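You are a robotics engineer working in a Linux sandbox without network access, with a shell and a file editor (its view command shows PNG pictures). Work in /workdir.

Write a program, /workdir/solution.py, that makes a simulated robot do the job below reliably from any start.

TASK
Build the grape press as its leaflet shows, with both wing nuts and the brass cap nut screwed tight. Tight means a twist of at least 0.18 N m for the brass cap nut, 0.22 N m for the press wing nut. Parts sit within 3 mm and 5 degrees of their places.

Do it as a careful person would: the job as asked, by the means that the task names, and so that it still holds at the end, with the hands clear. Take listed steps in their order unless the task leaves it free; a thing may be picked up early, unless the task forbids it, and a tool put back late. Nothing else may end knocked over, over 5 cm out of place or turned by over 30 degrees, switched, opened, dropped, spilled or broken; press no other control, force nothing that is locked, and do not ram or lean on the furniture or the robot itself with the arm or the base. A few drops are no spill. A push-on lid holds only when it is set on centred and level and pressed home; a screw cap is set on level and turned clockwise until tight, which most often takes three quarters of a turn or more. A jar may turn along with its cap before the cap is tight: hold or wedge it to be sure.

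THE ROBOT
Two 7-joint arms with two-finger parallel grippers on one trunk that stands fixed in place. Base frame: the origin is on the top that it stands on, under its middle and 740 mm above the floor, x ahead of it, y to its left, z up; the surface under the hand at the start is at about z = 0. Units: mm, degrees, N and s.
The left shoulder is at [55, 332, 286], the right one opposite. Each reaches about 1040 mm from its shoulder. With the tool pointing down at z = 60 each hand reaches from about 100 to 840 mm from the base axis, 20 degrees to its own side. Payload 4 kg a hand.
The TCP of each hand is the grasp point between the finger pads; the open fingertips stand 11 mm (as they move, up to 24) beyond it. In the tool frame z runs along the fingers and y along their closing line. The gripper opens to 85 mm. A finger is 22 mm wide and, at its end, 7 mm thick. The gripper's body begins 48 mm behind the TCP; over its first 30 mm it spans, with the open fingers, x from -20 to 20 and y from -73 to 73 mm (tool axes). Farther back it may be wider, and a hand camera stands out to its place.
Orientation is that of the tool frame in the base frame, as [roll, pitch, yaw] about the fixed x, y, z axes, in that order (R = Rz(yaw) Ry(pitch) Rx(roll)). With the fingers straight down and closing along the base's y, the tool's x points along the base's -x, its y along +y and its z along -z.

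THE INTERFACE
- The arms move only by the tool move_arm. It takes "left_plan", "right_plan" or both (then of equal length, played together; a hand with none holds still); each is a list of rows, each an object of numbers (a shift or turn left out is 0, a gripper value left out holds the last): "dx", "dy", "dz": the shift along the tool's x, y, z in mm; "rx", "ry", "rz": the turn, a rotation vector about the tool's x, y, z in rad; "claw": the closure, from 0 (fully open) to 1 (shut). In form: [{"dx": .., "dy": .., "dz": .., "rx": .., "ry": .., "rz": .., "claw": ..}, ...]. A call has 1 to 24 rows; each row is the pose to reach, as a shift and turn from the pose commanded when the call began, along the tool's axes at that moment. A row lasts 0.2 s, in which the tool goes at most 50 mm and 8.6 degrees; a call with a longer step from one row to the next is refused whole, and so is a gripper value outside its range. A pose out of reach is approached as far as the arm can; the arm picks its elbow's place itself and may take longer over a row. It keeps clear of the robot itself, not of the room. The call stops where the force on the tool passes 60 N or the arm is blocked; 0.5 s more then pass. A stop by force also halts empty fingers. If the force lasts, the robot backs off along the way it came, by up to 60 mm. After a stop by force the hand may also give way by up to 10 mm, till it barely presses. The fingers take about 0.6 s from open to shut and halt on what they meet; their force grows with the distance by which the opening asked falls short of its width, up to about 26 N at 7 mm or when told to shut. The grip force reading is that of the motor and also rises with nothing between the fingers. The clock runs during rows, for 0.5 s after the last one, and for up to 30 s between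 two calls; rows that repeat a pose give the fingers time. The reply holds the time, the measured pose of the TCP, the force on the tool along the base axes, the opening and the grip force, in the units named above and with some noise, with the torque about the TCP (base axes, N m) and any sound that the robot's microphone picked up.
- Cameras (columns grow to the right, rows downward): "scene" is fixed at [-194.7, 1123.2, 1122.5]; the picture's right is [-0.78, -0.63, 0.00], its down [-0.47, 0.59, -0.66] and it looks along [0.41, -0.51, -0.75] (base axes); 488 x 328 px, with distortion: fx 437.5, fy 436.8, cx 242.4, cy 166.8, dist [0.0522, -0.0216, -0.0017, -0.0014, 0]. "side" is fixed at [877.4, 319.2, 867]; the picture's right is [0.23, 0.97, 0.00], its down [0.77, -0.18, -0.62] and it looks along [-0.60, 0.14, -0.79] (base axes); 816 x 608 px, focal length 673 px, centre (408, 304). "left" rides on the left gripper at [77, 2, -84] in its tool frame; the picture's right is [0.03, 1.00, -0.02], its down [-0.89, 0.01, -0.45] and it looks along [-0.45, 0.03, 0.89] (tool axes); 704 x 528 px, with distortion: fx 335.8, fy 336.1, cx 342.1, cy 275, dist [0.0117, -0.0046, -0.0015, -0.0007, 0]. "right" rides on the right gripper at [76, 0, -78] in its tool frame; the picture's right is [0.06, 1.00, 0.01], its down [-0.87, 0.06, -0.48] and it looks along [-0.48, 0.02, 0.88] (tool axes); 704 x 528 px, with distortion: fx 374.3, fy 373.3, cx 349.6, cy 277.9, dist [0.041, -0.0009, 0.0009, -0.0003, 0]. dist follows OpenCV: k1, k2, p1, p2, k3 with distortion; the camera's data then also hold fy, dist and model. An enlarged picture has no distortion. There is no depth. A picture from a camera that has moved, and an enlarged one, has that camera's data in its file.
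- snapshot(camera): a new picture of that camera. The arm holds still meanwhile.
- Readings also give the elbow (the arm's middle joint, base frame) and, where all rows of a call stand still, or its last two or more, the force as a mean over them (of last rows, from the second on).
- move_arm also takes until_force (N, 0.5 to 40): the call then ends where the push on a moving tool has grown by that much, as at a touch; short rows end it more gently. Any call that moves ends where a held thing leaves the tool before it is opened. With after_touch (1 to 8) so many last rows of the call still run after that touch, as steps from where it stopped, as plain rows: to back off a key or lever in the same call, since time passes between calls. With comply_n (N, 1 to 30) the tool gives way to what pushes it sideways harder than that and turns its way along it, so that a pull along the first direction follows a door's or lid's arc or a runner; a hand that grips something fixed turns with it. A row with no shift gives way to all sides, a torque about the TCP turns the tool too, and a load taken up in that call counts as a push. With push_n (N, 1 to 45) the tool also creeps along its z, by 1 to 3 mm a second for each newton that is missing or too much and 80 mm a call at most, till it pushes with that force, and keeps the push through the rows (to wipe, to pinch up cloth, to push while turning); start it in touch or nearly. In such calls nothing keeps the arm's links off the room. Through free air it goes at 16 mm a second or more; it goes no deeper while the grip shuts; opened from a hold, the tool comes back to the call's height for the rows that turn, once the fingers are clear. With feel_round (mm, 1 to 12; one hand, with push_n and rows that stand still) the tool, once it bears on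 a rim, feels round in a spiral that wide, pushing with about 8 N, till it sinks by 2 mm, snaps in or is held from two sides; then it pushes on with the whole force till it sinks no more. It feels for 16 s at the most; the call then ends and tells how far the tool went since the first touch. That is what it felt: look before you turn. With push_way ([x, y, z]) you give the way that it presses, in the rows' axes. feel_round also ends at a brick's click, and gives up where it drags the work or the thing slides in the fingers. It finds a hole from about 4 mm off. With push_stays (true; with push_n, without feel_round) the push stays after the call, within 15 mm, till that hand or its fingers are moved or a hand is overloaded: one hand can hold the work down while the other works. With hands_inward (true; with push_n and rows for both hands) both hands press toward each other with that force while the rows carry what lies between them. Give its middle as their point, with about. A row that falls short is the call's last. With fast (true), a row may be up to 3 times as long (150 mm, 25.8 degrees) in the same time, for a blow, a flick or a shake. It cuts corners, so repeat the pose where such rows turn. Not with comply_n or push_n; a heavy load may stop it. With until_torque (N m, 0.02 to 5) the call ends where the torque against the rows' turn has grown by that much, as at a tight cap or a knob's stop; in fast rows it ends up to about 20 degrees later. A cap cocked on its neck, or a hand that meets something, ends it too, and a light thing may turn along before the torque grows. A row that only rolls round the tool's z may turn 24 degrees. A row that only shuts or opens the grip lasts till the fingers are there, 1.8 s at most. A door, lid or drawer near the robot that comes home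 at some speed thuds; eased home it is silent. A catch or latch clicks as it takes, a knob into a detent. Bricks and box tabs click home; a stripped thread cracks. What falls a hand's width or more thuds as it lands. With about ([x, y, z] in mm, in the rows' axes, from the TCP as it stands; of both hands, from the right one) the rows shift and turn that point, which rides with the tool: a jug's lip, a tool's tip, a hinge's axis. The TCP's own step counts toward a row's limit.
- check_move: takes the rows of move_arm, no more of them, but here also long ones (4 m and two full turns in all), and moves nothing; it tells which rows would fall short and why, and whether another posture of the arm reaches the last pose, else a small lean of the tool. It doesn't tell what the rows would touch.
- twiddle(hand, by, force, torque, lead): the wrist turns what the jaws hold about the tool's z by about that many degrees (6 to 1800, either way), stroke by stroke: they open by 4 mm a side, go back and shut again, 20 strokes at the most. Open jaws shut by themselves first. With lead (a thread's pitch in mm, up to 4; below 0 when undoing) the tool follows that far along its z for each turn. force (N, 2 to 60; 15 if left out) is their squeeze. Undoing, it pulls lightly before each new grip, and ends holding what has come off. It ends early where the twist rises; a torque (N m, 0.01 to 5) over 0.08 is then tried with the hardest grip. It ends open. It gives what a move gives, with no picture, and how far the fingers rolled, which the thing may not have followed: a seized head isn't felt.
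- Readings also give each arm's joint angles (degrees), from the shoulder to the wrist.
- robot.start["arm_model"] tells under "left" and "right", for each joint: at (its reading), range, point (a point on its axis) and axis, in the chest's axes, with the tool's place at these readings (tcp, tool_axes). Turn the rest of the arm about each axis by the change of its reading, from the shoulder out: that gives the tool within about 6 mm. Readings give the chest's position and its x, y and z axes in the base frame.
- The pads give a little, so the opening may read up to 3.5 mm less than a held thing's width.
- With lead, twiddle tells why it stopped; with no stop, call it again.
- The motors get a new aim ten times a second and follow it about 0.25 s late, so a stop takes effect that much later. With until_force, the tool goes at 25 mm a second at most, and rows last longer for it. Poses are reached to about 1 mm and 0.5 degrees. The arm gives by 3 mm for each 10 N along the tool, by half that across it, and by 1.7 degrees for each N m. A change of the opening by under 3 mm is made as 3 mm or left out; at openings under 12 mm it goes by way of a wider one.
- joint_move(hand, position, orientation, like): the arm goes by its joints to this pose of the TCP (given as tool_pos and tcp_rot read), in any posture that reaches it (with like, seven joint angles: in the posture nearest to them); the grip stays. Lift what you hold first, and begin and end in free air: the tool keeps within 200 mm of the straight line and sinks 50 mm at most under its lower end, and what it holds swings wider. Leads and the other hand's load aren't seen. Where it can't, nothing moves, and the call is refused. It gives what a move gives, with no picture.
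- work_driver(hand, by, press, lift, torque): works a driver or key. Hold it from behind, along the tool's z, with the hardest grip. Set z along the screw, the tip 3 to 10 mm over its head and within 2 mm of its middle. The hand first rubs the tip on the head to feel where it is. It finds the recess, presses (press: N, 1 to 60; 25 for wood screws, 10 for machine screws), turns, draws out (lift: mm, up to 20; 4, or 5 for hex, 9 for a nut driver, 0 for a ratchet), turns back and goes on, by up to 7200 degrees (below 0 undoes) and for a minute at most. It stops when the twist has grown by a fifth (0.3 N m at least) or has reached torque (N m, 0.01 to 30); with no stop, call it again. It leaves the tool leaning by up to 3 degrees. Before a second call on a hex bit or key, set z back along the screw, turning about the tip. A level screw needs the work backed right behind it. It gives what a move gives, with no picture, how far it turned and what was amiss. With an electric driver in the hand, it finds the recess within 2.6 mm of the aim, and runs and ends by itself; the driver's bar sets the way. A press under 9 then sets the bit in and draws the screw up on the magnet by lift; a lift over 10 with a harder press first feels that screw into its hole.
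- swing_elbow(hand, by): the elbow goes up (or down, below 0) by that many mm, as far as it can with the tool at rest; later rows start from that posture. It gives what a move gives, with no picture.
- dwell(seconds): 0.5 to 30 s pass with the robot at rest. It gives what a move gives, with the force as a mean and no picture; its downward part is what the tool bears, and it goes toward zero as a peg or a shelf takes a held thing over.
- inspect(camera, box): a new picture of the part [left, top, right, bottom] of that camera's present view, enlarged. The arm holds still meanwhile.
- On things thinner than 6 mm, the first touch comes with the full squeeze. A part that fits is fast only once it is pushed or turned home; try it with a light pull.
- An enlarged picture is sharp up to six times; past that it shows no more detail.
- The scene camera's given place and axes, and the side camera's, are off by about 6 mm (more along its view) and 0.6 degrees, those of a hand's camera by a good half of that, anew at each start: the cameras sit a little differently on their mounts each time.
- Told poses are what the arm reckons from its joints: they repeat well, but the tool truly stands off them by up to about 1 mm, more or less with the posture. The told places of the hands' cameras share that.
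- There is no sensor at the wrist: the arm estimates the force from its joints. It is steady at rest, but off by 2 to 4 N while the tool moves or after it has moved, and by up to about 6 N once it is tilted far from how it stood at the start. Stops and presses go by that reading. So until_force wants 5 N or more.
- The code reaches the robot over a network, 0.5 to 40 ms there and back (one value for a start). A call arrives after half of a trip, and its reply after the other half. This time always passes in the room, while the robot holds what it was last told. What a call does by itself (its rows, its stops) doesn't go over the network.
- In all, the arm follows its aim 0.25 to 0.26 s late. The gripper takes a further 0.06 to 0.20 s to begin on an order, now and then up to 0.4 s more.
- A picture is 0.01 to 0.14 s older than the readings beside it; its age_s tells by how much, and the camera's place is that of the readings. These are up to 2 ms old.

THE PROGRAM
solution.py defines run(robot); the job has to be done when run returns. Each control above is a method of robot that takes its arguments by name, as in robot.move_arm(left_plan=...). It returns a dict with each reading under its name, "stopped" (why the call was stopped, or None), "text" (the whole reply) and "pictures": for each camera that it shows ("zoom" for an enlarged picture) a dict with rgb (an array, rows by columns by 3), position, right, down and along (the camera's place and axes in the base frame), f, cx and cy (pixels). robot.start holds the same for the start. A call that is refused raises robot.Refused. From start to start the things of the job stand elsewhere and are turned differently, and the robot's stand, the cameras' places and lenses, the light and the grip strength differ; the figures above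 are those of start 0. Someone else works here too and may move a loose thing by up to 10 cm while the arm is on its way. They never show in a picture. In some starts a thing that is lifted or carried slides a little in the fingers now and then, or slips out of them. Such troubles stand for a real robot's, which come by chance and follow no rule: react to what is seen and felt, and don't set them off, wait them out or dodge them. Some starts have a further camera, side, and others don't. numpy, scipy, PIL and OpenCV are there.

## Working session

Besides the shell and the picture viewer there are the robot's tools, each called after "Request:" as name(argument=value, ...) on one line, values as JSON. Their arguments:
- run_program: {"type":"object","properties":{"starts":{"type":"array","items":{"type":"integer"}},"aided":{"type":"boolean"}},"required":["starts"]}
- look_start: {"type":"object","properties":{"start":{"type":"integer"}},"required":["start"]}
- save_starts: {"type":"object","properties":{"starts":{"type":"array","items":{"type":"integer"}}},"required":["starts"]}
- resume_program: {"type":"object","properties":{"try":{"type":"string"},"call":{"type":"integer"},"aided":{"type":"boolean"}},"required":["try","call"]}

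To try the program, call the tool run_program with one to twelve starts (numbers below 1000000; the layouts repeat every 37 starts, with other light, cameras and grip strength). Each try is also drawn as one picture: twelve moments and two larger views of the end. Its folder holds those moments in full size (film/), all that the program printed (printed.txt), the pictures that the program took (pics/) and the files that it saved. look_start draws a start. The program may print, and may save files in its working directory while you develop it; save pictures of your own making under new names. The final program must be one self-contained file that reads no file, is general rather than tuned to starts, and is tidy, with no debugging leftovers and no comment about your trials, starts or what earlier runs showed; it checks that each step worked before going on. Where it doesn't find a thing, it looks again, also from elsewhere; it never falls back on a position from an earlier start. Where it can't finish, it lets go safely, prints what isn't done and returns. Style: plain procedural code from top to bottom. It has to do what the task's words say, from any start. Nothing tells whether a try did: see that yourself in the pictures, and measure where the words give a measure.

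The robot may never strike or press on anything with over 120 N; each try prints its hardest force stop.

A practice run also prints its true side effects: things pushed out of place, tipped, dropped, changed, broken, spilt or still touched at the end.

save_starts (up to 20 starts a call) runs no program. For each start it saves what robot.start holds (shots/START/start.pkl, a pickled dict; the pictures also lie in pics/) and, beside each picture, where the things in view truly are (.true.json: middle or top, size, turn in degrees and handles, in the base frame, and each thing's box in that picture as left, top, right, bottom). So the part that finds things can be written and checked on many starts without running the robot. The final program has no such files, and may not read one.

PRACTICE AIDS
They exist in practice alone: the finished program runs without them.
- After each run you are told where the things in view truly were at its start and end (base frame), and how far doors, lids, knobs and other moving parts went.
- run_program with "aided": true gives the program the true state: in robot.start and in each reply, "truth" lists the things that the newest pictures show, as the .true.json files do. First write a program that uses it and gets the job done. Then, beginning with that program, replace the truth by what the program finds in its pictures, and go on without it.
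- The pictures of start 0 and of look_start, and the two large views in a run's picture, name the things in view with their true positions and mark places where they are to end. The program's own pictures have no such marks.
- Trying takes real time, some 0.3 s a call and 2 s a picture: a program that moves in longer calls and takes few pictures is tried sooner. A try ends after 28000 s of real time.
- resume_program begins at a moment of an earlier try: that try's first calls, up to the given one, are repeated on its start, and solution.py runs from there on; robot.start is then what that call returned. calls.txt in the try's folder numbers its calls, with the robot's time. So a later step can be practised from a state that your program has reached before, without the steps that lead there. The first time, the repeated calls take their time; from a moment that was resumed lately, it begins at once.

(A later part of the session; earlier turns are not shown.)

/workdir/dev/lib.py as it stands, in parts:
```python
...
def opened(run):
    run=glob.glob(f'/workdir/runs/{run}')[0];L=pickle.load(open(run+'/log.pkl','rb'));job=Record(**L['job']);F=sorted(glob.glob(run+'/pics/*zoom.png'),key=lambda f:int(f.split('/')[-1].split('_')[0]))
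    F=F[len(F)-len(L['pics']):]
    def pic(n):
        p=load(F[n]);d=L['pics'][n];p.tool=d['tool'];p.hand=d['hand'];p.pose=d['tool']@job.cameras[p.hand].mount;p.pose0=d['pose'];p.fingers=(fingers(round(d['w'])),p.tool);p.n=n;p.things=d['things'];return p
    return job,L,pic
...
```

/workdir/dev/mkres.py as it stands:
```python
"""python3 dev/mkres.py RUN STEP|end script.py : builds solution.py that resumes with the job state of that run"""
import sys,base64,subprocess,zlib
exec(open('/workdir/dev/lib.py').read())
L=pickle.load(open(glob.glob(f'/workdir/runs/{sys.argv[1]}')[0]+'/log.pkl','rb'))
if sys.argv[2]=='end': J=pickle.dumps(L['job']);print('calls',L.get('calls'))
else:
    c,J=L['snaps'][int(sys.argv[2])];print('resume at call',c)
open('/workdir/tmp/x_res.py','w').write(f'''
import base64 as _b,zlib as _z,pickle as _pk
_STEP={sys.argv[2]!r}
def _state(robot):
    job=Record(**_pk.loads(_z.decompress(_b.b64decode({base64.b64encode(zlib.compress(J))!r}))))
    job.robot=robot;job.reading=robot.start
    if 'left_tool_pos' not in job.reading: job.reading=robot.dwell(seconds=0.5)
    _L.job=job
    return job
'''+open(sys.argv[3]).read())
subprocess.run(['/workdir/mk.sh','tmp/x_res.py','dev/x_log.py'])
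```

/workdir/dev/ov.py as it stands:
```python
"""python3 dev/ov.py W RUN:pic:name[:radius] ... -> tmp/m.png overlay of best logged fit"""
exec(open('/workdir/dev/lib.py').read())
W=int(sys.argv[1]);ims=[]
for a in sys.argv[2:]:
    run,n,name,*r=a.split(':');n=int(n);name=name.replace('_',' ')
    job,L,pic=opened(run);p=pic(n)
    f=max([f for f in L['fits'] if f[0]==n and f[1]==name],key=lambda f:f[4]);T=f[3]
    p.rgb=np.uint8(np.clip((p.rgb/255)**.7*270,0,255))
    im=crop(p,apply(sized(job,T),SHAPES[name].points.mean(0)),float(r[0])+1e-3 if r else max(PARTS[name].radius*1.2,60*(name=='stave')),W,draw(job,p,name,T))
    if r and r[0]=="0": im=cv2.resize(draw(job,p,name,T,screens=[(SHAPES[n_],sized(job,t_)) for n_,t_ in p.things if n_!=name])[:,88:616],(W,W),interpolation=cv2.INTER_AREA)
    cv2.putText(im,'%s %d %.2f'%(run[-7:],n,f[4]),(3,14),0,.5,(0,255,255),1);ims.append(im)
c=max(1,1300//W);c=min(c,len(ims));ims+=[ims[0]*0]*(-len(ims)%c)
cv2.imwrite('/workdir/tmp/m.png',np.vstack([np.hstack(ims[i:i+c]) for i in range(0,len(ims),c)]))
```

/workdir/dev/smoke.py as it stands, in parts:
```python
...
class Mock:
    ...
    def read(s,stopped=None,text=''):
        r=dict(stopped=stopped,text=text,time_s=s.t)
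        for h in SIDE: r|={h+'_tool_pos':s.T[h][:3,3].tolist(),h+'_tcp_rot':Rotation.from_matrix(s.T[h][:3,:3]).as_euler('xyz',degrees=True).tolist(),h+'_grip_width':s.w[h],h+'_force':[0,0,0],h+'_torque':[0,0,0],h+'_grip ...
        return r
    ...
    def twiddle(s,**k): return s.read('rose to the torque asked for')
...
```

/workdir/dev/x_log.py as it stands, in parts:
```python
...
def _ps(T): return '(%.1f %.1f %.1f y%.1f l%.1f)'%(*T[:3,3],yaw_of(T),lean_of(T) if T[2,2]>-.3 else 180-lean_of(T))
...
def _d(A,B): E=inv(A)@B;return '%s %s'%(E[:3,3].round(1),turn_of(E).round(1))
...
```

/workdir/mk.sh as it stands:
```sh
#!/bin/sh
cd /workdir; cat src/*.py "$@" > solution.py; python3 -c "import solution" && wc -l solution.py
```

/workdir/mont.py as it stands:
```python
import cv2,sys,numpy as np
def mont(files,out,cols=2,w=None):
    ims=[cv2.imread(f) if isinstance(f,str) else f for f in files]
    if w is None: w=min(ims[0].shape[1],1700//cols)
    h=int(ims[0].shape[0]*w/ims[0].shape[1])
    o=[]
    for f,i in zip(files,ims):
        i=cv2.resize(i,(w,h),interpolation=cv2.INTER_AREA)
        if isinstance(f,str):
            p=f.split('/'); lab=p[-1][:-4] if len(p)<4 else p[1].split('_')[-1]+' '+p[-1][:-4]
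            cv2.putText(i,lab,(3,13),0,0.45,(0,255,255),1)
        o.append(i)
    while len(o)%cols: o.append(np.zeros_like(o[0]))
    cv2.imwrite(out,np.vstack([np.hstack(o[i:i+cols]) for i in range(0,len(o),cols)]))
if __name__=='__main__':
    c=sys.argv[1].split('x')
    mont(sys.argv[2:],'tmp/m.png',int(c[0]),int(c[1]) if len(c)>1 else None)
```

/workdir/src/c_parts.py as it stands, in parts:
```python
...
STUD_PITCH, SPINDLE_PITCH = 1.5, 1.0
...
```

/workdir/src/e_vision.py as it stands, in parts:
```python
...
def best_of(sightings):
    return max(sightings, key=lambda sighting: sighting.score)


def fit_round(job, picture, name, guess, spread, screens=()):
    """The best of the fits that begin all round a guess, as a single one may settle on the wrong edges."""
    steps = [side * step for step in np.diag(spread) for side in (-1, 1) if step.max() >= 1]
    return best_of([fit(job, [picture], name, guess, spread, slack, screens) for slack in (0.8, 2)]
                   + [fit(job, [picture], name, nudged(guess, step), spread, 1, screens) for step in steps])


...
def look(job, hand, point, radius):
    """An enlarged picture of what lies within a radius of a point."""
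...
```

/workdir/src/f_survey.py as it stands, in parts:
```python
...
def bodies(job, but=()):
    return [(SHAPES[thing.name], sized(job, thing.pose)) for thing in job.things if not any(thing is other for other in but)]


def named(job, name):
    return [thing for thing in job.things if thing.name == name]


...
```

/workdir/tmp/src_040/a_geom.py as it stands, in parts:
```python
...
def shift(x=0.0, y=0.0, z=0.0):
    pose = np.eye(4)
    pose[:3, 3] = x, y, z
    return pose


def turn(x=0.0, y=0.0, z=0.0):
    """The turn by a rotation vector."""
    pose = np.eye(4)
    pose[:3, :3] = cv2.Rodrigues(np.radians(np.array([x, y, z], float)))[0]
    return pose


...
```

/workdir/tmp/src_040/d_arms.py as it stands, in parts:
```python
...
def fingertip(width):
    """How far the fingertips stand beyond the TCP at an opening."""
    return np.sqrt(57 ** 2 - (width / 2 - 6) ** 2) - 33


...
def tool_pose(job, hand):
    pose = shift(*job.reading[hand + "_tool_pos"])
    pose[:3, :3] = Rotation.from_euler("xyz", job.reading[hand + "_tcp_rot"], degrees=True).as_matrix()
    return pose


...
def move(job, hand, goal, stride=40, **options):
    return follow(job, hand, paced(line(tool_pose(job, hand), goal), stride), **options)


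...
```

View /workdir/tmp/m.png

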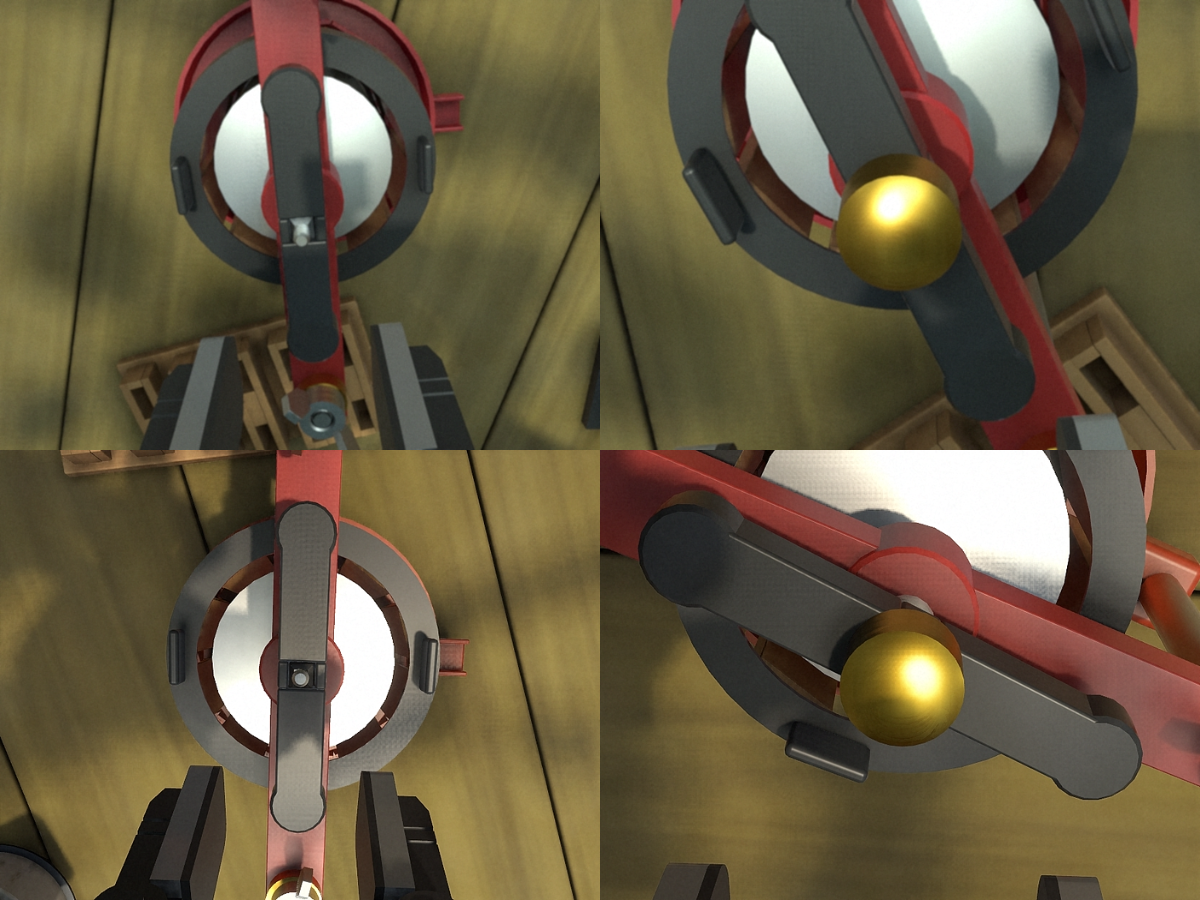

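```bash
cd /workdir && cat > tmp/t.py <<'E'
exec(open('dev/lib.py').read())
import re
for S in (19,20,21,23,27,28,29,30):
    job,L,pic=opened(f'041_start{S}')
    n=len(L['pics'])-1
    M=[m for m in L['moves'] if m[-1]==n]
    z0=job.base.pose[2,3];s=job.size;top=z0+208*s
    tip=fingertip(26*s)
    c=named(job,'cap nut')[0]
    print(S,'%.3f'%s,'tip above handle: start %.1f end %.1f'%(M[-2][6][2,3]-tip-top,M[-1][4][2,3]-tip-top),'nut z %.1f'%(c.pose[2,3]-top),'xy',(M[-1][4]-c.pose)[:2,3],[l.strip()[:60] for l in open(f'runs/041_start{S}/calls.txt') if 'twiddle' in l])
E
python3 tmp/t.py; grep -A3 -B1 twiddle runs/041_start30/calls.txt | cut -c1-300;  grep -A1 -B1 twiddle runs/041_start20/calls.txt | cut -c1-300
```

```text
19 1.033 tip above handle: start 9.5 end 4.4 nut z 1.3 xy [ 0.32 -0.61] ['776 1372.3 s twiddle', '777 1432.7 s twiddle', '778 1514.5 s twiddle', '779 1535.1 s twiddle']
20 0.936 tip above handle: start 7.6 end 2.0 nut z -1.1 xy [-0.45  1.06] ['773 1380.5 s twiddle', '774 1439.6 s twiddle', '775 1474.8 s twiddle']
21 1.002 tip above handle: start 9.4 end 5.3 nut z 0.9 xy [-0.4  -0.64] ['725 1288.8 s twiddle', '726 1359.8 s twiddle', '727 1415.8 s twiddle']
23 1.046 tip above handle: start 10.1 end 5.5 nut z 1.2 xy [-0.01  0.23] ['727 1284.2 s twiddle', '728 1355.8 s twiddle', '729 1404.0 s twiddle']
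27 1.010 tip above handle: start 9.1 end 3.0 nut z 0.2 xy [ 0.13 -0.44] ['724 1287.8 s twiddle', '725 1360.8 s twiddle', '726 1409.6 s twiddle']
28 0.971 tip above handle: start 8.0 end 1.8 nut z -1.4 xy [0.28 0.37] ['737 1287.0 s twiddle', '738 1357.7 s twiddle', '739 1381.4 s twiddle']
29 1.038 tip above handle: start 8.2 end 1.7 nut z -1.0 xy [-0.35 -0.32] ['708 1254.4 s twiddle', '709 1326.2 s twiddle', '710 1351.9 s twiddle']
30 0.939 tip above handle: start 9.8 end 3.7 nut z 1.0 xy [-0.05  0.18] ['734 1245.2 s twiddle', '735 1317.3 s twiddle', '736 1385.3 s twiddle', '737 1428.2 s twiddle', '738 1459.5 s twiddle', '739 1502.4 s twiddle']
733 1179.4 s move_arm
734 1245.2 s twiddle
735 1317.3 s twiddle
736 1385.3 s twiddle
737 1428.2 s twiddle
738 1459.5 s twiddle
739 1502.4 s twiddle
740 1503.6 s move_arm
741 1505.0 s move_arm
742 1505.0 s inspect
772 1314.8 s move_arm
773 1380.5 s twiddle
774 1439.6 s twiddle
775 1474.8 s twiddle
776 1476.0 s move_arm
```

```bash
cd /workdir && cat > tmp/a.py <<'E'
def run(robot):
    job=_state(robot);hand='right' if tool_pose(job,'right')[2,3]<300 else 'left'
    h=named(job,'handle')[0];c=named(job,'cap nut')[0];top=job.base.pose[2,3]+208*job.size
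    for i in range(7):
        job.reading=robot.twiddle(hand=hand,by=1080,force=20,torque=0.35,lead=SPINDLE_PITCH)
        r=job.reading
        print(i,r['time_s'],'tip %.1f'%(tool_pose(job,hand)[2,3]-fingertip(26*job.size)-top),_ps(tool_pose(job,hand)),r[hand+'_force'],r[hand+'_torque'],r['stopped'],'|',[l for l in r['text'].split('\n') if not l.startswith(('left_','right_','chest','time_s'))])
        p=look(job,hand,c.pose[:3,3],70)
        b=best_of(fit_round(job,p,'handle',h.pose@turn(z=y),(2,2,1,1,1,3),bodies(job,but=[h])) for y in (-6,0,6));print('   handle %.2f'%b.score,_d(h.pose,b.pose))
        b=best_of(fit_round(job,p,'cap nut',c.pose@shift(z=z),(1,1,2,1,1,0)) for z in (0,3,6));print('   nut %.2f'%b.score,_d(c.pose,b.pose))
        if 'torque asked' in (r['stopped'] or ''): break
E
python3 dev/mkres.py 041_start30 end tmp/a.py
```

```text
1487 solution.py
calls 744
```

Request:
resume_program(try="041_start30", call=733)

```text
start 30: the program ran to its end; ended at 1505 s after 12 calls; force stops 0; side effects: none; picture: runs/042_start30/film.png
truly, at the start (base frame, mm): grape press base middle [293.0, 72.0, 90.0], turned 62.0 degrees; strainer disc middle [274.0, -134.0, 10.0], turned -94.0 degrees; oak stave middle [243.0, 317.0, 55.0], turned 70.0 degrees; oak stave middle [280.0, 303.0, 55.0], turned 70.0 degrees; oak stave middle [318.0, 290.0, 55.0], turned 70.0 degrees; oak stave middle [355.0, 277.0, 55.0], turned 70.0 degrees; oak stave middle [392.0, 264.0, 55.0], turned 70.0 degrees; oak stave middle [222.0, 258.0, 55.0], turned 70.0 degrees; oak stave middle [260.0, 245.0, 55.0], turned 70.0 degrees; oak stave middle [297.0, 231.0, 55.0], turned 70.0 degrees; oak stave middle [334.0, 218.0, 55.0], turned 70.0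 degrees; oak stave middle [371.0, 205.0, 55.0], turned 70.0 degrees; basket hoop middle [417.0, -201.0, 14.0], turned -99.0 degrees; press crossbar middle [512.0, 254.0, 46.0], turned -90.0 degrees; spindle handle middle [410.0, 35.0, 5.0], turned -108.0 degrees; thick washer middle [160.0, 170.0, 2.0], turned 7.0 degrees
truly, at the end (base frame, mm): grape press base middle [293.0, 72.0, 90.0], turned 62.0 degrees; strainer disc middle [284.0, 75.0, 38.0], turned 87.0 degrees; oak stave middle [292.0, 23.0, 74.0], turned 8.0 degrees; oak stave middle [277.0, 131.0, 74.0], turned 9.0 degrees; oak stave middle [322.0, 38.0, 74.0], turned 44.0 degrees; oak stave middle [338.0, 67.0, 74.0], turned 80.0 degrees; oak stave middle [259.0, 28.0, 74.0], turned -27.0 degrees; oak stave middle [310.0, 125.0, 74.0], turned -28.0 degrees; oak stave middle [333.0, 101.0, 74.0], turned -64.0 degrees; oak stave middle [246.0, 116.0, 74.0], turned -136.0 degrees; oak stave middle [235.0, 52.0, 74.0], turned 118.0 degrees; oak stave middle [230.0, 86.0, 74.0], turned 81.0 degrees; basket hoop middle [284.0, 77.0, 124.0], turned 62.0 degrees; press crossbar middle [284.0, 77.0, 154.0], turned 62.0 degrees; spindle handle middle [284.0, 76.0, 188.0], turned -125.0 degrees; thick washer middle [329.0, 162.0, 168.0], turned 7.0 degrees
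```

```bash
cd /workdir && grep -v '^ *$' runs/042_start30/printed.txt | cut -c1-600
```

```text
0 1245.2 tip 6.2 (283.7 77.1 223.5 y82.4 l0.3) [1.4, -0.9, -0.3] [0.05, 0.17, 0.09] None | ['fingers rolled: 1020.0', 'strokes: 6']
   handle 0.49 [ 1.6 -0.2  0.1] [ 0.4 -0.1  0. ]
   nut 0.78 [0.7 0.6 3.2] [ 0.1 -0.1  0. ]
1 1317.9 tip 2.2 (283.6 77.6 219.5 y81.8 l0.8) [-0.2, -1.0, 0.7] [0.03, -0.17, 0.06] None | ['fingers rolled: 900.0', 'strokes: 6']
   handle 0.48 [ 1.4 -0.  -0.2] [0.8 0.1 0. ]
   nut 0.79 [0.6 0.6 0.7] [-0.  -0.4 -0. ]
2 1385.9 tip 1.3 (283.7 77.5 218.6 y90.9 l0.6) [1.3, -2.4, -0.5] [0.21, 0.23, 0.17] it turns too hard, or the strokes slip, at about 0.31 N m | ['fingers rolled: 680.0', 'strokes: 6', 'stopped: it turns too hard, or the strokes slip, at about 0.31 N m']
   handle 0.48 [ 0.8  0.4 -0.4] [ 0.   0.2 -6.8]
   nut 0.81 [ 0.2  0.8 -1.1] [0.8 0.1 0. ]
3 1430.7 tip 2.1 (283.8 77.3 219.4 y179.5 l0.2) [0.4, -0.5, -0.7] [0.0, 0.07, 0.1] it turns too hard, or the strokes slip, at about 0.29 N m | ['fingers rolled: 239.0', 'strokes: 4', 'stopped: it turns too hard, or the strokes slip, at about 0.29 N m']
   handle 0.46 [ 0.4  0.3 -0.2] [-0.2 -0.5 -6.3]
   nut 0.67 [-0.2  0.7 -0.9] [0.3 0.1 0. ]
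4 1463.0 tip 3.5 (284.3 77.1 220.8 y177.8 l0.2) [0.8, -1.9, 1.3] [0.23, 0.04, 0.09] it turns too hard, or the strokes slip, at about 0.30 N m | ['fingers rolled: 149.0', 'strokes: 4', 'stopped: it turns too hard, or the strokes slip, at about 0.30 N m']
   handle 0.46 [0.6 0.3 0. ] [-0.2 -0.4 -6.5]
   nut 0.70 [ 0.1  0.6 -1.1] [0.8 0.1 0. ]
5 1505.1 tip 4.2 (283.8 77.1 221.5 y4.7 l0.2) [0.8, -2.0, -0.1] [0.1, 0.02, 0.09] the twist at the wrist rose to the torque asked for | ['fingers rolled: 172.0', 'strokes: 5', 'stopped: the twist at the wrist rose to the torque asked for']
   handle 0.39 [ 0.3  0.3 -0.2] [ 0.1  0.4 -6.4]
   nut 0.72 [-0.2  0.  -0.6] [ 0.1  0.3 -0. ]
[t1505 w1981 p6] END
```

```bash
cd /workdir && cat > tmp/a.py <<'E'
def run(robot):
    job=_state(robot);hand='right' if tool_pose(job,'right')[2,3]<300 else 'left'
    h=named(job,'handle')[0];c=named(job,'cap nut')[0];top=job.base.pose[2,3]+208*job.size;n=0
    for i in range(9):
        job.reading=robot.twiddle(hand=hand,by=680,force=20,torque=0.35,lead=SPINDLE_PITCH)
        r=job.reading
        print(i,r['time_s'],'tip %.1f'%(tool_pose(job,hand)[2,3]-fingertip(26*job.size)-top),_ps(tool_pose(job,hand)),r[hand+'_force'],r[hand+'_torque'],'|',[l for l in r['text'].split('\n') if not l.startswith(('left_','right_','chest','time_s'))])
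        p=look(job,hand,c.pose[:3,3],70)
        b=best_of(fit_round(job,p,'handle',h.pose@turn(z=y),(2,2,1,1,1,3),bodies(job,but=[h])) for y in (-6,0,6));print('   handle %.2f'%b.score,_d(h.pose,b.pose))
        b=best_of(fit_round(job,p,'cap nut',c.pose@shift(z=z),(1,1,2,1,1,0)) for z in (0,3,6));print('   nut %.2f'%b.score,_d(c.pose,b.pose))
        n+=bool(r['stopped'])
        if n==2: break
        here=tool_pose(job,hand);move(job,hand,shift(z=top+fingertip(26*job.size)+6.5-here[2,3])@here)
E
python3 dev/mkres.py 041_start30 end tmp/a.py; grep -h -A4 'TAKE cap nut' runs/041_*/printed.txt runs/02[56]_*/printed.txt | grep took | cut -c1-60
```

```text
1489 solution.py
calls 744
   took t1267.4 True w -0.2 28.8 [-1.6, -0.9, 1.9]
   took t1296.5 True w -0.5 28.5 [-1.9, -0.4, 1.2]
   took t1298.3 True w 0.2 38.0 [0.3, 1.1, 1.2]
   took t1210.5 True w -0.1 31.4 [0.3, -2.0, -1.5]
   took t1208.8 True w 0.2 30.8 [0.0, 0.8, 0.7]
   took t1177.6 True w -0.3 25.4 [-2.6, 0.6, -1.2]
   took t1210.8 True w -0.3 25.6 [-1.0, 0.0, 0.8]
   took t1210.0 True w -0.4 41.8 [-0.7, -1.2, 0.9]
   took t1137.9 True w -0.1 38.9 [-0.1, 0.2, 0.4]
   took t1175.6 True w -0.1 39.1 [-0.1, 1.2, -0.4]
   took t1167.5 True w -0.0 31.3 [2.4, -2.0, 1.0]
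   took t1199.9 False w 59.8 0.0 [-2.0, 0.7, 0.6]
   took t1215.8 False w -25.5 22.3 [-3.1, 1.3, 0.2]
   took t1225.2 False w 59.8 0.1 [-2.9, -0.1, 1.7]
   took t1234.0 False w 59.8 0.0 [-1.7, 1.1, 0.3]
   took t1249.8 True w -0.3 27.8 [-1.2, 1.9, -1.8]
   took t1271.2 False w 59.3 0.0 [-2.5, 2.0, 1.7]
   took t1284.3 True w -0.3 27.9 [-1.5, 1.8, -2.1]
   took t1394.3 True w -0.2 26.7 [0.5, -0.4, -3.1]
   took t1420.6 False w 59.7 0.1 [0.1, 0.8, 0.6]
   took t1433.1 True w -0.2 26.9 [-2.0, -1.3, -0.5]
```

Request:
resume_program(try="041_start30", call=733)

```text
start 30: the program ran to its end; ended at 1476 s after 17 calls; force stops 0; side effects: none; picture: runs/043_start30/film.png
truly, at the start (base frame, mm): grape press base middle [293.0, 72.0, 90.0], turned 62.0 degrees; strainer disc middle [274.0, -134.0, 10.0], turned -94.0 degrees; oak stave middle [243.0, 317.0, 55.0], turned 70.0 degrees; oak stave middle [280.0, 303.0, 55.0], turned 70.0 degrees; oak stave middle [318.0, 290.0, 55.0], turned 70.0 degrees; oak stave middle [355.0, 277.0, 55.0], turned 70.0 degrees; oak stave middle [392.0, 264.0, 55.0], turned 70.0 degrees; oak stave middle [222.0, 258.0, 55.0], turned 70.0 degrees; oak stave middle [260.0, 245.0, 55.0], turned 70.0 degrees; oak stave middle [297.0, 231.0, 55.0], turned 70.0 degrees; oak stave middle [334.0, 218.0, 55.0], turned 70.0 degrees; oak stave middle [371.0, 205.0, 55.0], turned 70.0 degrees; basket hoop middle [417.0, -201.0, 14.0], turned -99.0 degrees; press crossbar middle [512.0, 254.0, 46.0], turned -90.0 degrees; spindle handle middle [410.0, 35.0, 5.0], turned -108.0 degrees; thick washer middle [160.0, 170.0, 2.0], turned 7.0 degrees
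truly, at the end (base frame, mm): grape press base middle [293.0, 72.0, 90.0], turned 62.0 degrees; strainer disc middle [284.0, 75.0, 38.0], turned 87.0 degrees; oak stave middle [292.0, 23.0, 74.0], turned 8.0 degrees; oak stave middle [277.0, 131.0, 74.0], turned 9.0 degrees; oak stave middle [322.0, 38.0, 74.0], turned 44.0 degrees; oak stave middle [338.0, 68.0, 74.0], turned 80.0 degrees; oak stave middle [259.0, 28.0, 74.0], turned -27.0 degrees; oak stave middle [310.0, 125.0, 74.0], turned -28.0 degrees; oak stave middle [333.0, 101.0, 74.0], turned -64.0 degrees; oak stave middle [246.0, 116.0, 74.0], turned -136.0 degrees; oak stave middle [235.0, 52.0, 74.0], turned 117.0 degrees; oak stave middle [230.0, 86.0, 74.0], turned 81.0 degrees; basket hoop middle [284.0, 77.0, 124.0], turned 62.0 degrees; press crossbar middle [284.0, 77.0, 154.0], turned 62.0 degrees; spindle handle middle [284.0, 77.0, 188.0], turned -118.0 degrees; thick washer middle [329.0, 162.0, 168.0], turned 7.0 degrees
```

```bash
cd /workdir && grep -v '^ *$' runs/043_start30/printed.txt | cut -c1-300
```

```text
0 1228.5 tip 7.4 (283.7 77.1 224.7 y-117.9 l0.5) [0.8, -0.9, 0.0] [0.04, 0.01, 0.14] | ['fingers rolled: 680.0', 'strokes: 5']
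   handle 0.47 [ 1.2 -0.1  0. ] [-0.1 -0.6  0.1]
   nut 0.78 [-0.   0.6  4.4] [ 0.2  0.  -0. ]
1 1278.9 tip 3.6 (283.8 76.3 220.9 y102.1 l0.3) [1.0, -0.9, 0.2] [0.06, 0.04, 0.22] | ['fingers rolled: 680.0', 'strokes: 5']
   handle 0.45 [1.3 0.2 0.2] [-1.2  0.  -0.2]
   nut 0.80 [0.3 0.9 2.6] [0.6 0.  0. ]
2 1338.4 tip 3.7 (283.7 77.1 221.0 y141.4 l0.2) [0.0, -1.2, 0.7] [-0.02, -0.08, 0.16] | ['fingers rolled: 680.0', 'strokes: 5']
   handle 0.49 [ 1.1 -0.  -0.2] [-0.3  0.5 -0.3]
   nut 0.71 [ 0.   0.2 -0.2] [0.4 0.2 0. ]
3 1409.6 tip 5.4 (284.4 77.0 222.7 y-178.4 l0.6) [0.4, -0.6, -0.2] [-0.06, 0.0, 0.19] | ['fingers rolled: 680.0', 'strokes: 6']
   handle 0.48 [ 0.8  0.1 -0.2] [-0.2 -0.9  0.6]
   nut 0.72 [-0.1  0.7 -0.6] [0.3 0.2 0. ]
4 1443.1 tip 5.8 (282.7 76.7 223.1 y-179.9 l1.0) [0.5, -2.2, 0.0] [0.29, -0.08, -0.09] | ['fingers rolled: 149.0', 'strokes: 4', 'stopped: the twist at the wrist rose to the torque asked for']
   handle 0.47 [ 1.1  0.4 -0.1] [-0.3 -0.5  0.2]
   nut 0.74 [ 0.2  0.9 -1.1] [ 0.8 -0.  -0. ]
5 1475.6 tip 5.6 (283.7 76.9 222.9 y-139.0 l0.6) [1.0, -1.8, -1.1] [0.07, 0.11, -0.11] | ['fingers rolled: 107.0', 'strokes: 4', 'stopped: it turns too hard, or the strokes slip, at about 0.32 N m']
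   handle 0.45 [0.8 0.4 0.2] [ 0.2 -0.3  0. ]
   nut 0.76 [-0.1  0.6 -0.8] [0.9 0.1 0. ]
[t1476 w654 p6] END
```

```bash
cd /workdir; for s in 19 20 25; do sed -n '/^#11/,/^#12/p' runs/041_start$s/printed.txt | cut -c1-160; done; grep -h pressed runs/041_*/printed.txt; sed -n '/^#17/,/^#18/p' runs/041_start20/printed.txt | cut -c1-160; grep -h -A9 'TAKE handle' runs/041_*/printed.txt | grep -e short -e base -e held
```

```text
#11 call 337 hoop
[t536 w657 p98] TAKE hoop (97.5 141.9 -3.1 y-79.1 l0.0) right cost 0.3 w 5 tool (36.2 130.0 37.9 y100.9 l0.0) -> (241.0 94.9 159.0 y77.9 l0.0)
   straighten right (171.4 -663.5 402.9 y-72.0 l0.4) [ 49 -37  71  85  36 105 -43] [-68   5   3  84   0  91   0] None 6.9s
   sight p98 True 0.59 sh 1.00 [-1.6  1.5  0.3] [-0.   0.1  0.3]
   guide p99 0.58 sh 0.57 [ 0.5  0.2 -0. ] [0.1 0.1 0.2]
   took t564.2 True w 0.1 27.7 [0.8, -1.2, 1.6]
   base p100 0.43 sh 0.37 [-1.1  0.1 -0.1] [-0.  0.  0.]
   held p102 0.54 sh 0.54 [-0.5  0.5 -3.3] [-0.6 -0.   0.8] w 0.1
   pressed p103 0.51 [-0.5  0.3  1.9] [0.7 0.4 3.6] w 5.3
   NOTE pressed p104 0.51 [-1.1 -0.3  0. ] [0.4 0.2 2.4] w 5.3
   sight p105 True 0.60 sh 0.97 [-0.4  0.9 -0.3] [-0.3 -0.  -7.2]
[t621 w798 p106] TAKE hoop (302.2 82.4 117.9 y-108.8 l0.2) right cost 0.0 w 5 tool (243.0 102.3 158.9 y71.2 l0.2) -> (240.7 93.9 158.9 y77.9 l0.0)
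   sight p106 True 0.60 sh 0.99 [-0.3 -0.8  0.5] [-0.  0.  0.]
   guide p107 0.61 sh 0.55 [ 0.4 -0.1 -0.1] [ 0.1  0.  -0. ]
   took t632.2 True w 0.1 27.3 [0.9, -1.1, 1.8]
   pressed p108 0.55 [-0.3 -0.3  0.3] [0.4 0.  5.4] w 5.3
   sight p109 True 0.60 sh 0.97 [-0.2 -3.  -1.2] [-0.1 -0.2 -0.5]
#12 call 394 crossbar
#11 call 377 hoop
[t640 w767 p119] TAKE hoop (430.9 -136.2 -9.2 y-71.8 l0.0) left cost 0.0 w 5 tool (377.1 -153.8 30.1 y-71.8 l0.0) -> (414.1 123.1 140.0 y95.2 l0.0)
   sight p119 True 0.64 sh 1.00 [-0.3  0.1 -0.6] [-0.   0.1 -4.3]
   guide p120 0.64 sh 0.79 [ 0.1  0.1 -0.4] [ 0.1  0.1 -0. ]
   took t655.8 True w 0.0 35.4 [-0.9, 0.9, 0.1]
   straighten left (415.4 123.7 360.2 y95.2 l0.1) [  76   20   67   83  -19   89 -105] [  26   14   -6   81    1   85 -126] None 3.9s
   base p121 0.46 sh 0.45 [ 0.6  0.6 -0.1] [ 0.  0. -0.]
   held p123 0.55 sh 0.71 [ 0.   0.2 -0.2] [-0.5 -0.1  0.2] w 0.0
   pressed p124 0.51 [-0.4  0.4 -0.8] [0.1 0.1 0.5] w 4.7
   sight p125 True 0.64 sh 0.98 [-0.2 -1.2 -0. ] [-0.1  0.   0. ]
#12 call 407 crossbar
#11 call 352 hoop
[t562 w675 p98] TAKE hoop (448.7 -251.2 -9.9 y-82.8 l0.0) left cost 0.3 w 5 tool (386.8 -259.0 31.0 y-82.8 l0.0) -> (440.0 2.6 153.0 y93.2 l0.0)
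   sight p98 True 0.74 sh 1.00 [ 0.1 -0.9 -0.6] [ 0.   0.  -0.3]
   guide p99 0.70 sh 0.67 [-0.1  0.4  0.1] [-0.  -0.   0.1]
   took t586.1 True w -0.1 29.0 [1.0, -0.2, 2.3]
   base p100 0.50 sh 0.37 [-0.3 -0.6 -0.2] [ 0.   0.  -0.1]
   held p102 0.64 sh 0.59 [-0.5 -0.5 -2.7] [-1.  -0.1 -0.1] w -0.1
   pressed p103 0.65 [-0.2 -0.6 -0.7] [ 0.2 -0.4  0.4] w 5.1
   sight p104 True 0.69 sh 0.96 [ 0.2 -1.1 -0.8] [0.1 0.2 0.2]
#12 call 383 crossbar
   pressed p111 0.60 [-1.  -0.3  0.3] [0.2 0.1 0.3] w 4.7
   pressed p103 0.51 [-0.5  0.3  1.9] [0.7 0.4 3.6] w 5.3
   NOTE pressed p104 0.51 [-1.1 -0.3  0. ] [0.4 0.2 2.4] w 5.3
   pressed p108 0.55 [-0.3 -0.3  0.3] [0.4 0.  5.4] w 5.3
   pressed p124 0.51 [-0.4  0.4 -0.8] [0.1 0.1 0.5] w 4.7
   pressed p107 0.62 [ 0.5 -1.1 -0.1] [ 0.2  0.2 -0.1] w 4.8
   pressed p101 0.59 [ 1.  -0.8  0.6] [ 0.3 -0.  -0.3] w 5.0
   pressed p106 0.60 [ 0.5  0.2 -0.1] [ 0.4 -0.2 -0.3] w 4.8
   pressed p103 0.65 [-0.2 -0.6 -0.7] [ 0.2 -0.4  0.4] w 5.1
   pressed p99 0.56 [0.1 0.8 0. ] [ 0.3 -0.2  0.4] w 5.2
   pressed p101 0.65 [ 0.8 -0.5 -0.8] [ 0.1  0.1 -0.1] w 4.8
   pressed p99 0.60 [0.4 1.4 0.1] [-0.1 -0.  -0.2] w 5.1
   pressed p101 0.59 [-1.1  0.   0.1] [-0.   0.3  0.2] w 4.8
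#17 call 710 handle
[t1232 w1631 p187] TAKE handle (495.1 30.3 -9.3 y88.8 l0.0) left cost 0.9 w 16 tool (495.1 30.3 17.0 y88.8 l0.0) -> (357.7 117.8 198.8 y-84.9 l0.0)
   straighten left (365.5 22.4 360.1 y-75.5 l0.1) [ 88  25  68  79 -23  91  53] [44 17 -1 77  0 87 30] None 3.8s
   sight p187 True 0.50 sh 1.00 [-0.2  0.1 -0.9] [-0.  0. -0.]
   guide p188 0.43 sh 1.00 [-0.3  0.1  0.1] [-0.1  0.2  0.1]
   took t1252.3 True w 0.4 37.5 [0.4, 2.0, 0.5]
   base p189 0.64 sh 0.35 [-0.7 -0.2  0.2] [ 0.  -0.  -0.2]
   held p191 0.38 sh 0.95 [-0.1  0.  -0.5] [ 0.   0.1 -0.1] w 0.4
   !send c733 t1269.0 left 10 until_force row 10: touch (358.6 116.9 208.7 y-85.0 l0.4) 
   short 9.4 [0.5 0.6]
   base p192 0.63 sh 0.35 [0.  0.1 0.2] [ 0.  -0.   0.2]
   held p194 0.40 sh 0.95 [-0.1 -0.  -0.2] [0.  0.2 0. ] w 0.4
   !send c740 t1275.8 left 10 until_force row 10: touch (359.3 116.4 209.6 y-85.0 l0.7) 
   short 9.8 [-0.2  0. ]
   base p195 0.63 sh 0.36 [ 0.1 -0.1  0.2] [ 0.  -0.   0.1]
   held p197 0.41 sh 0.95 [0.  0.  0.1] [ 0. -0. -0.] w 0.4
   short -1.6 [0.7 0.9]
   sight p198 True 0.49 sh 0.96 [-0.2 -0.8 -0.5] [-0.4 -0.  -0. ]
#18 call 751 cap nut
   base p174 0.80 sh 0.24 [-0.2  0.7  0.1] [-0.  -0.   0.1]
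   held p176 0.56 sh 0.86 [-0.5 -0.1 -0.1] [-0. -1.  0.] w 0.3
   short 3.8 [-0.2  0.3]
   base p189 0.64 sh 0.35 [-0.7 -0.2  0.2] [ 0.  -0.  -0.2]
   held p191 0.38 sh 0.95 [-0.1  0.  -0.5] [ 0.   0.1 -0.1] w 0.4
   short 9.4 [0.5 0.6]
   base p192 0.63 sh 0.35 [0.  0.1 0.2] [ 0.  -0.   0.2]
   base p171 0.82 sh 0.26 [0.2 0.8 0.1] [ 0.   0.  -0.1]
   held p173 0.45 sh 0.96 [ 0.4 -0.2 -0.8] [-0.1  0.   0.1] w 0.6
   short -0.4 [-0.1  0.5]
   base p168 0.72 sh 0.26 [0.8 0.6 0.2] [-0.   0.   0.1]
   held p170 0.49 sh 1.00 [-0.  -0.2  0.3] [-0.1  0.  -0. ] w 0.5
   short -0.1 [-0.1  0.1]
   base p161 0.42 sh 0.57 [ 1.4 -0.5 -0.1] [ 0.  -0.  -0.1]
   held p163 0.34 sh 0.77 [-0.2 -0.5  0.1] [-0.1  0.  -0.9] w 0.5
   short 0.3 [ 1.4 -0.4]
   base p170 0.64 sh 0.37 [ 0.7 -0.3  0.2] [ 0.  0. -0.]
   held p172 0.56 sh 0.98 [ 0.1  0.1 -0.2] [-0.1 -0.1  0. ] w 0.7
   short 0.1 [-0.1  0.4]
   base p159 0.66 sh 0.26 [0.2 0.8 0.3] [0. 0. 0.]
   held p161 0.39 sh 1.00 [ 0.4  0.2 -0.4] [ 0.1 -0.2 -0.1] w 0.6
   short -0.5 [0.3 0.1]
   base p159 0.41 sh 0.53 [-1.7  0.2  0. ] [-0.   0.  -0.1]
   held p161 0.43 sh 1.00 [ 7.7 -0.7 -1.4] [ 0.3 13.   0.6] w 0.5
   short 20.1 [0.5 0.6]
   base p162 0.34 sh 0.44 [-0.7 -0.1 -0.1] [-0. -0.  0.]
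   base p181 0.69 sh 0.29 [2.4 0.5 0.1] [0. 0. 0.]
   held p183 0.48 sh 0.97 [ 0.4 -0.3 -0.9] [ 0.1 -0.6 -0. ] w 0.5
   short 1.1 [0.6 0.2]
```

```bash
cd /workdir && python3 dev/ov.py 430 041_start19:99:hoop:0 041_start19:102:hoop:0 041_start19:104:hoop:0 041_start19:105:hoop:0 041_start19:108:hoop:0 041_start19:109:hoop:0
```

```text
(no output)
```

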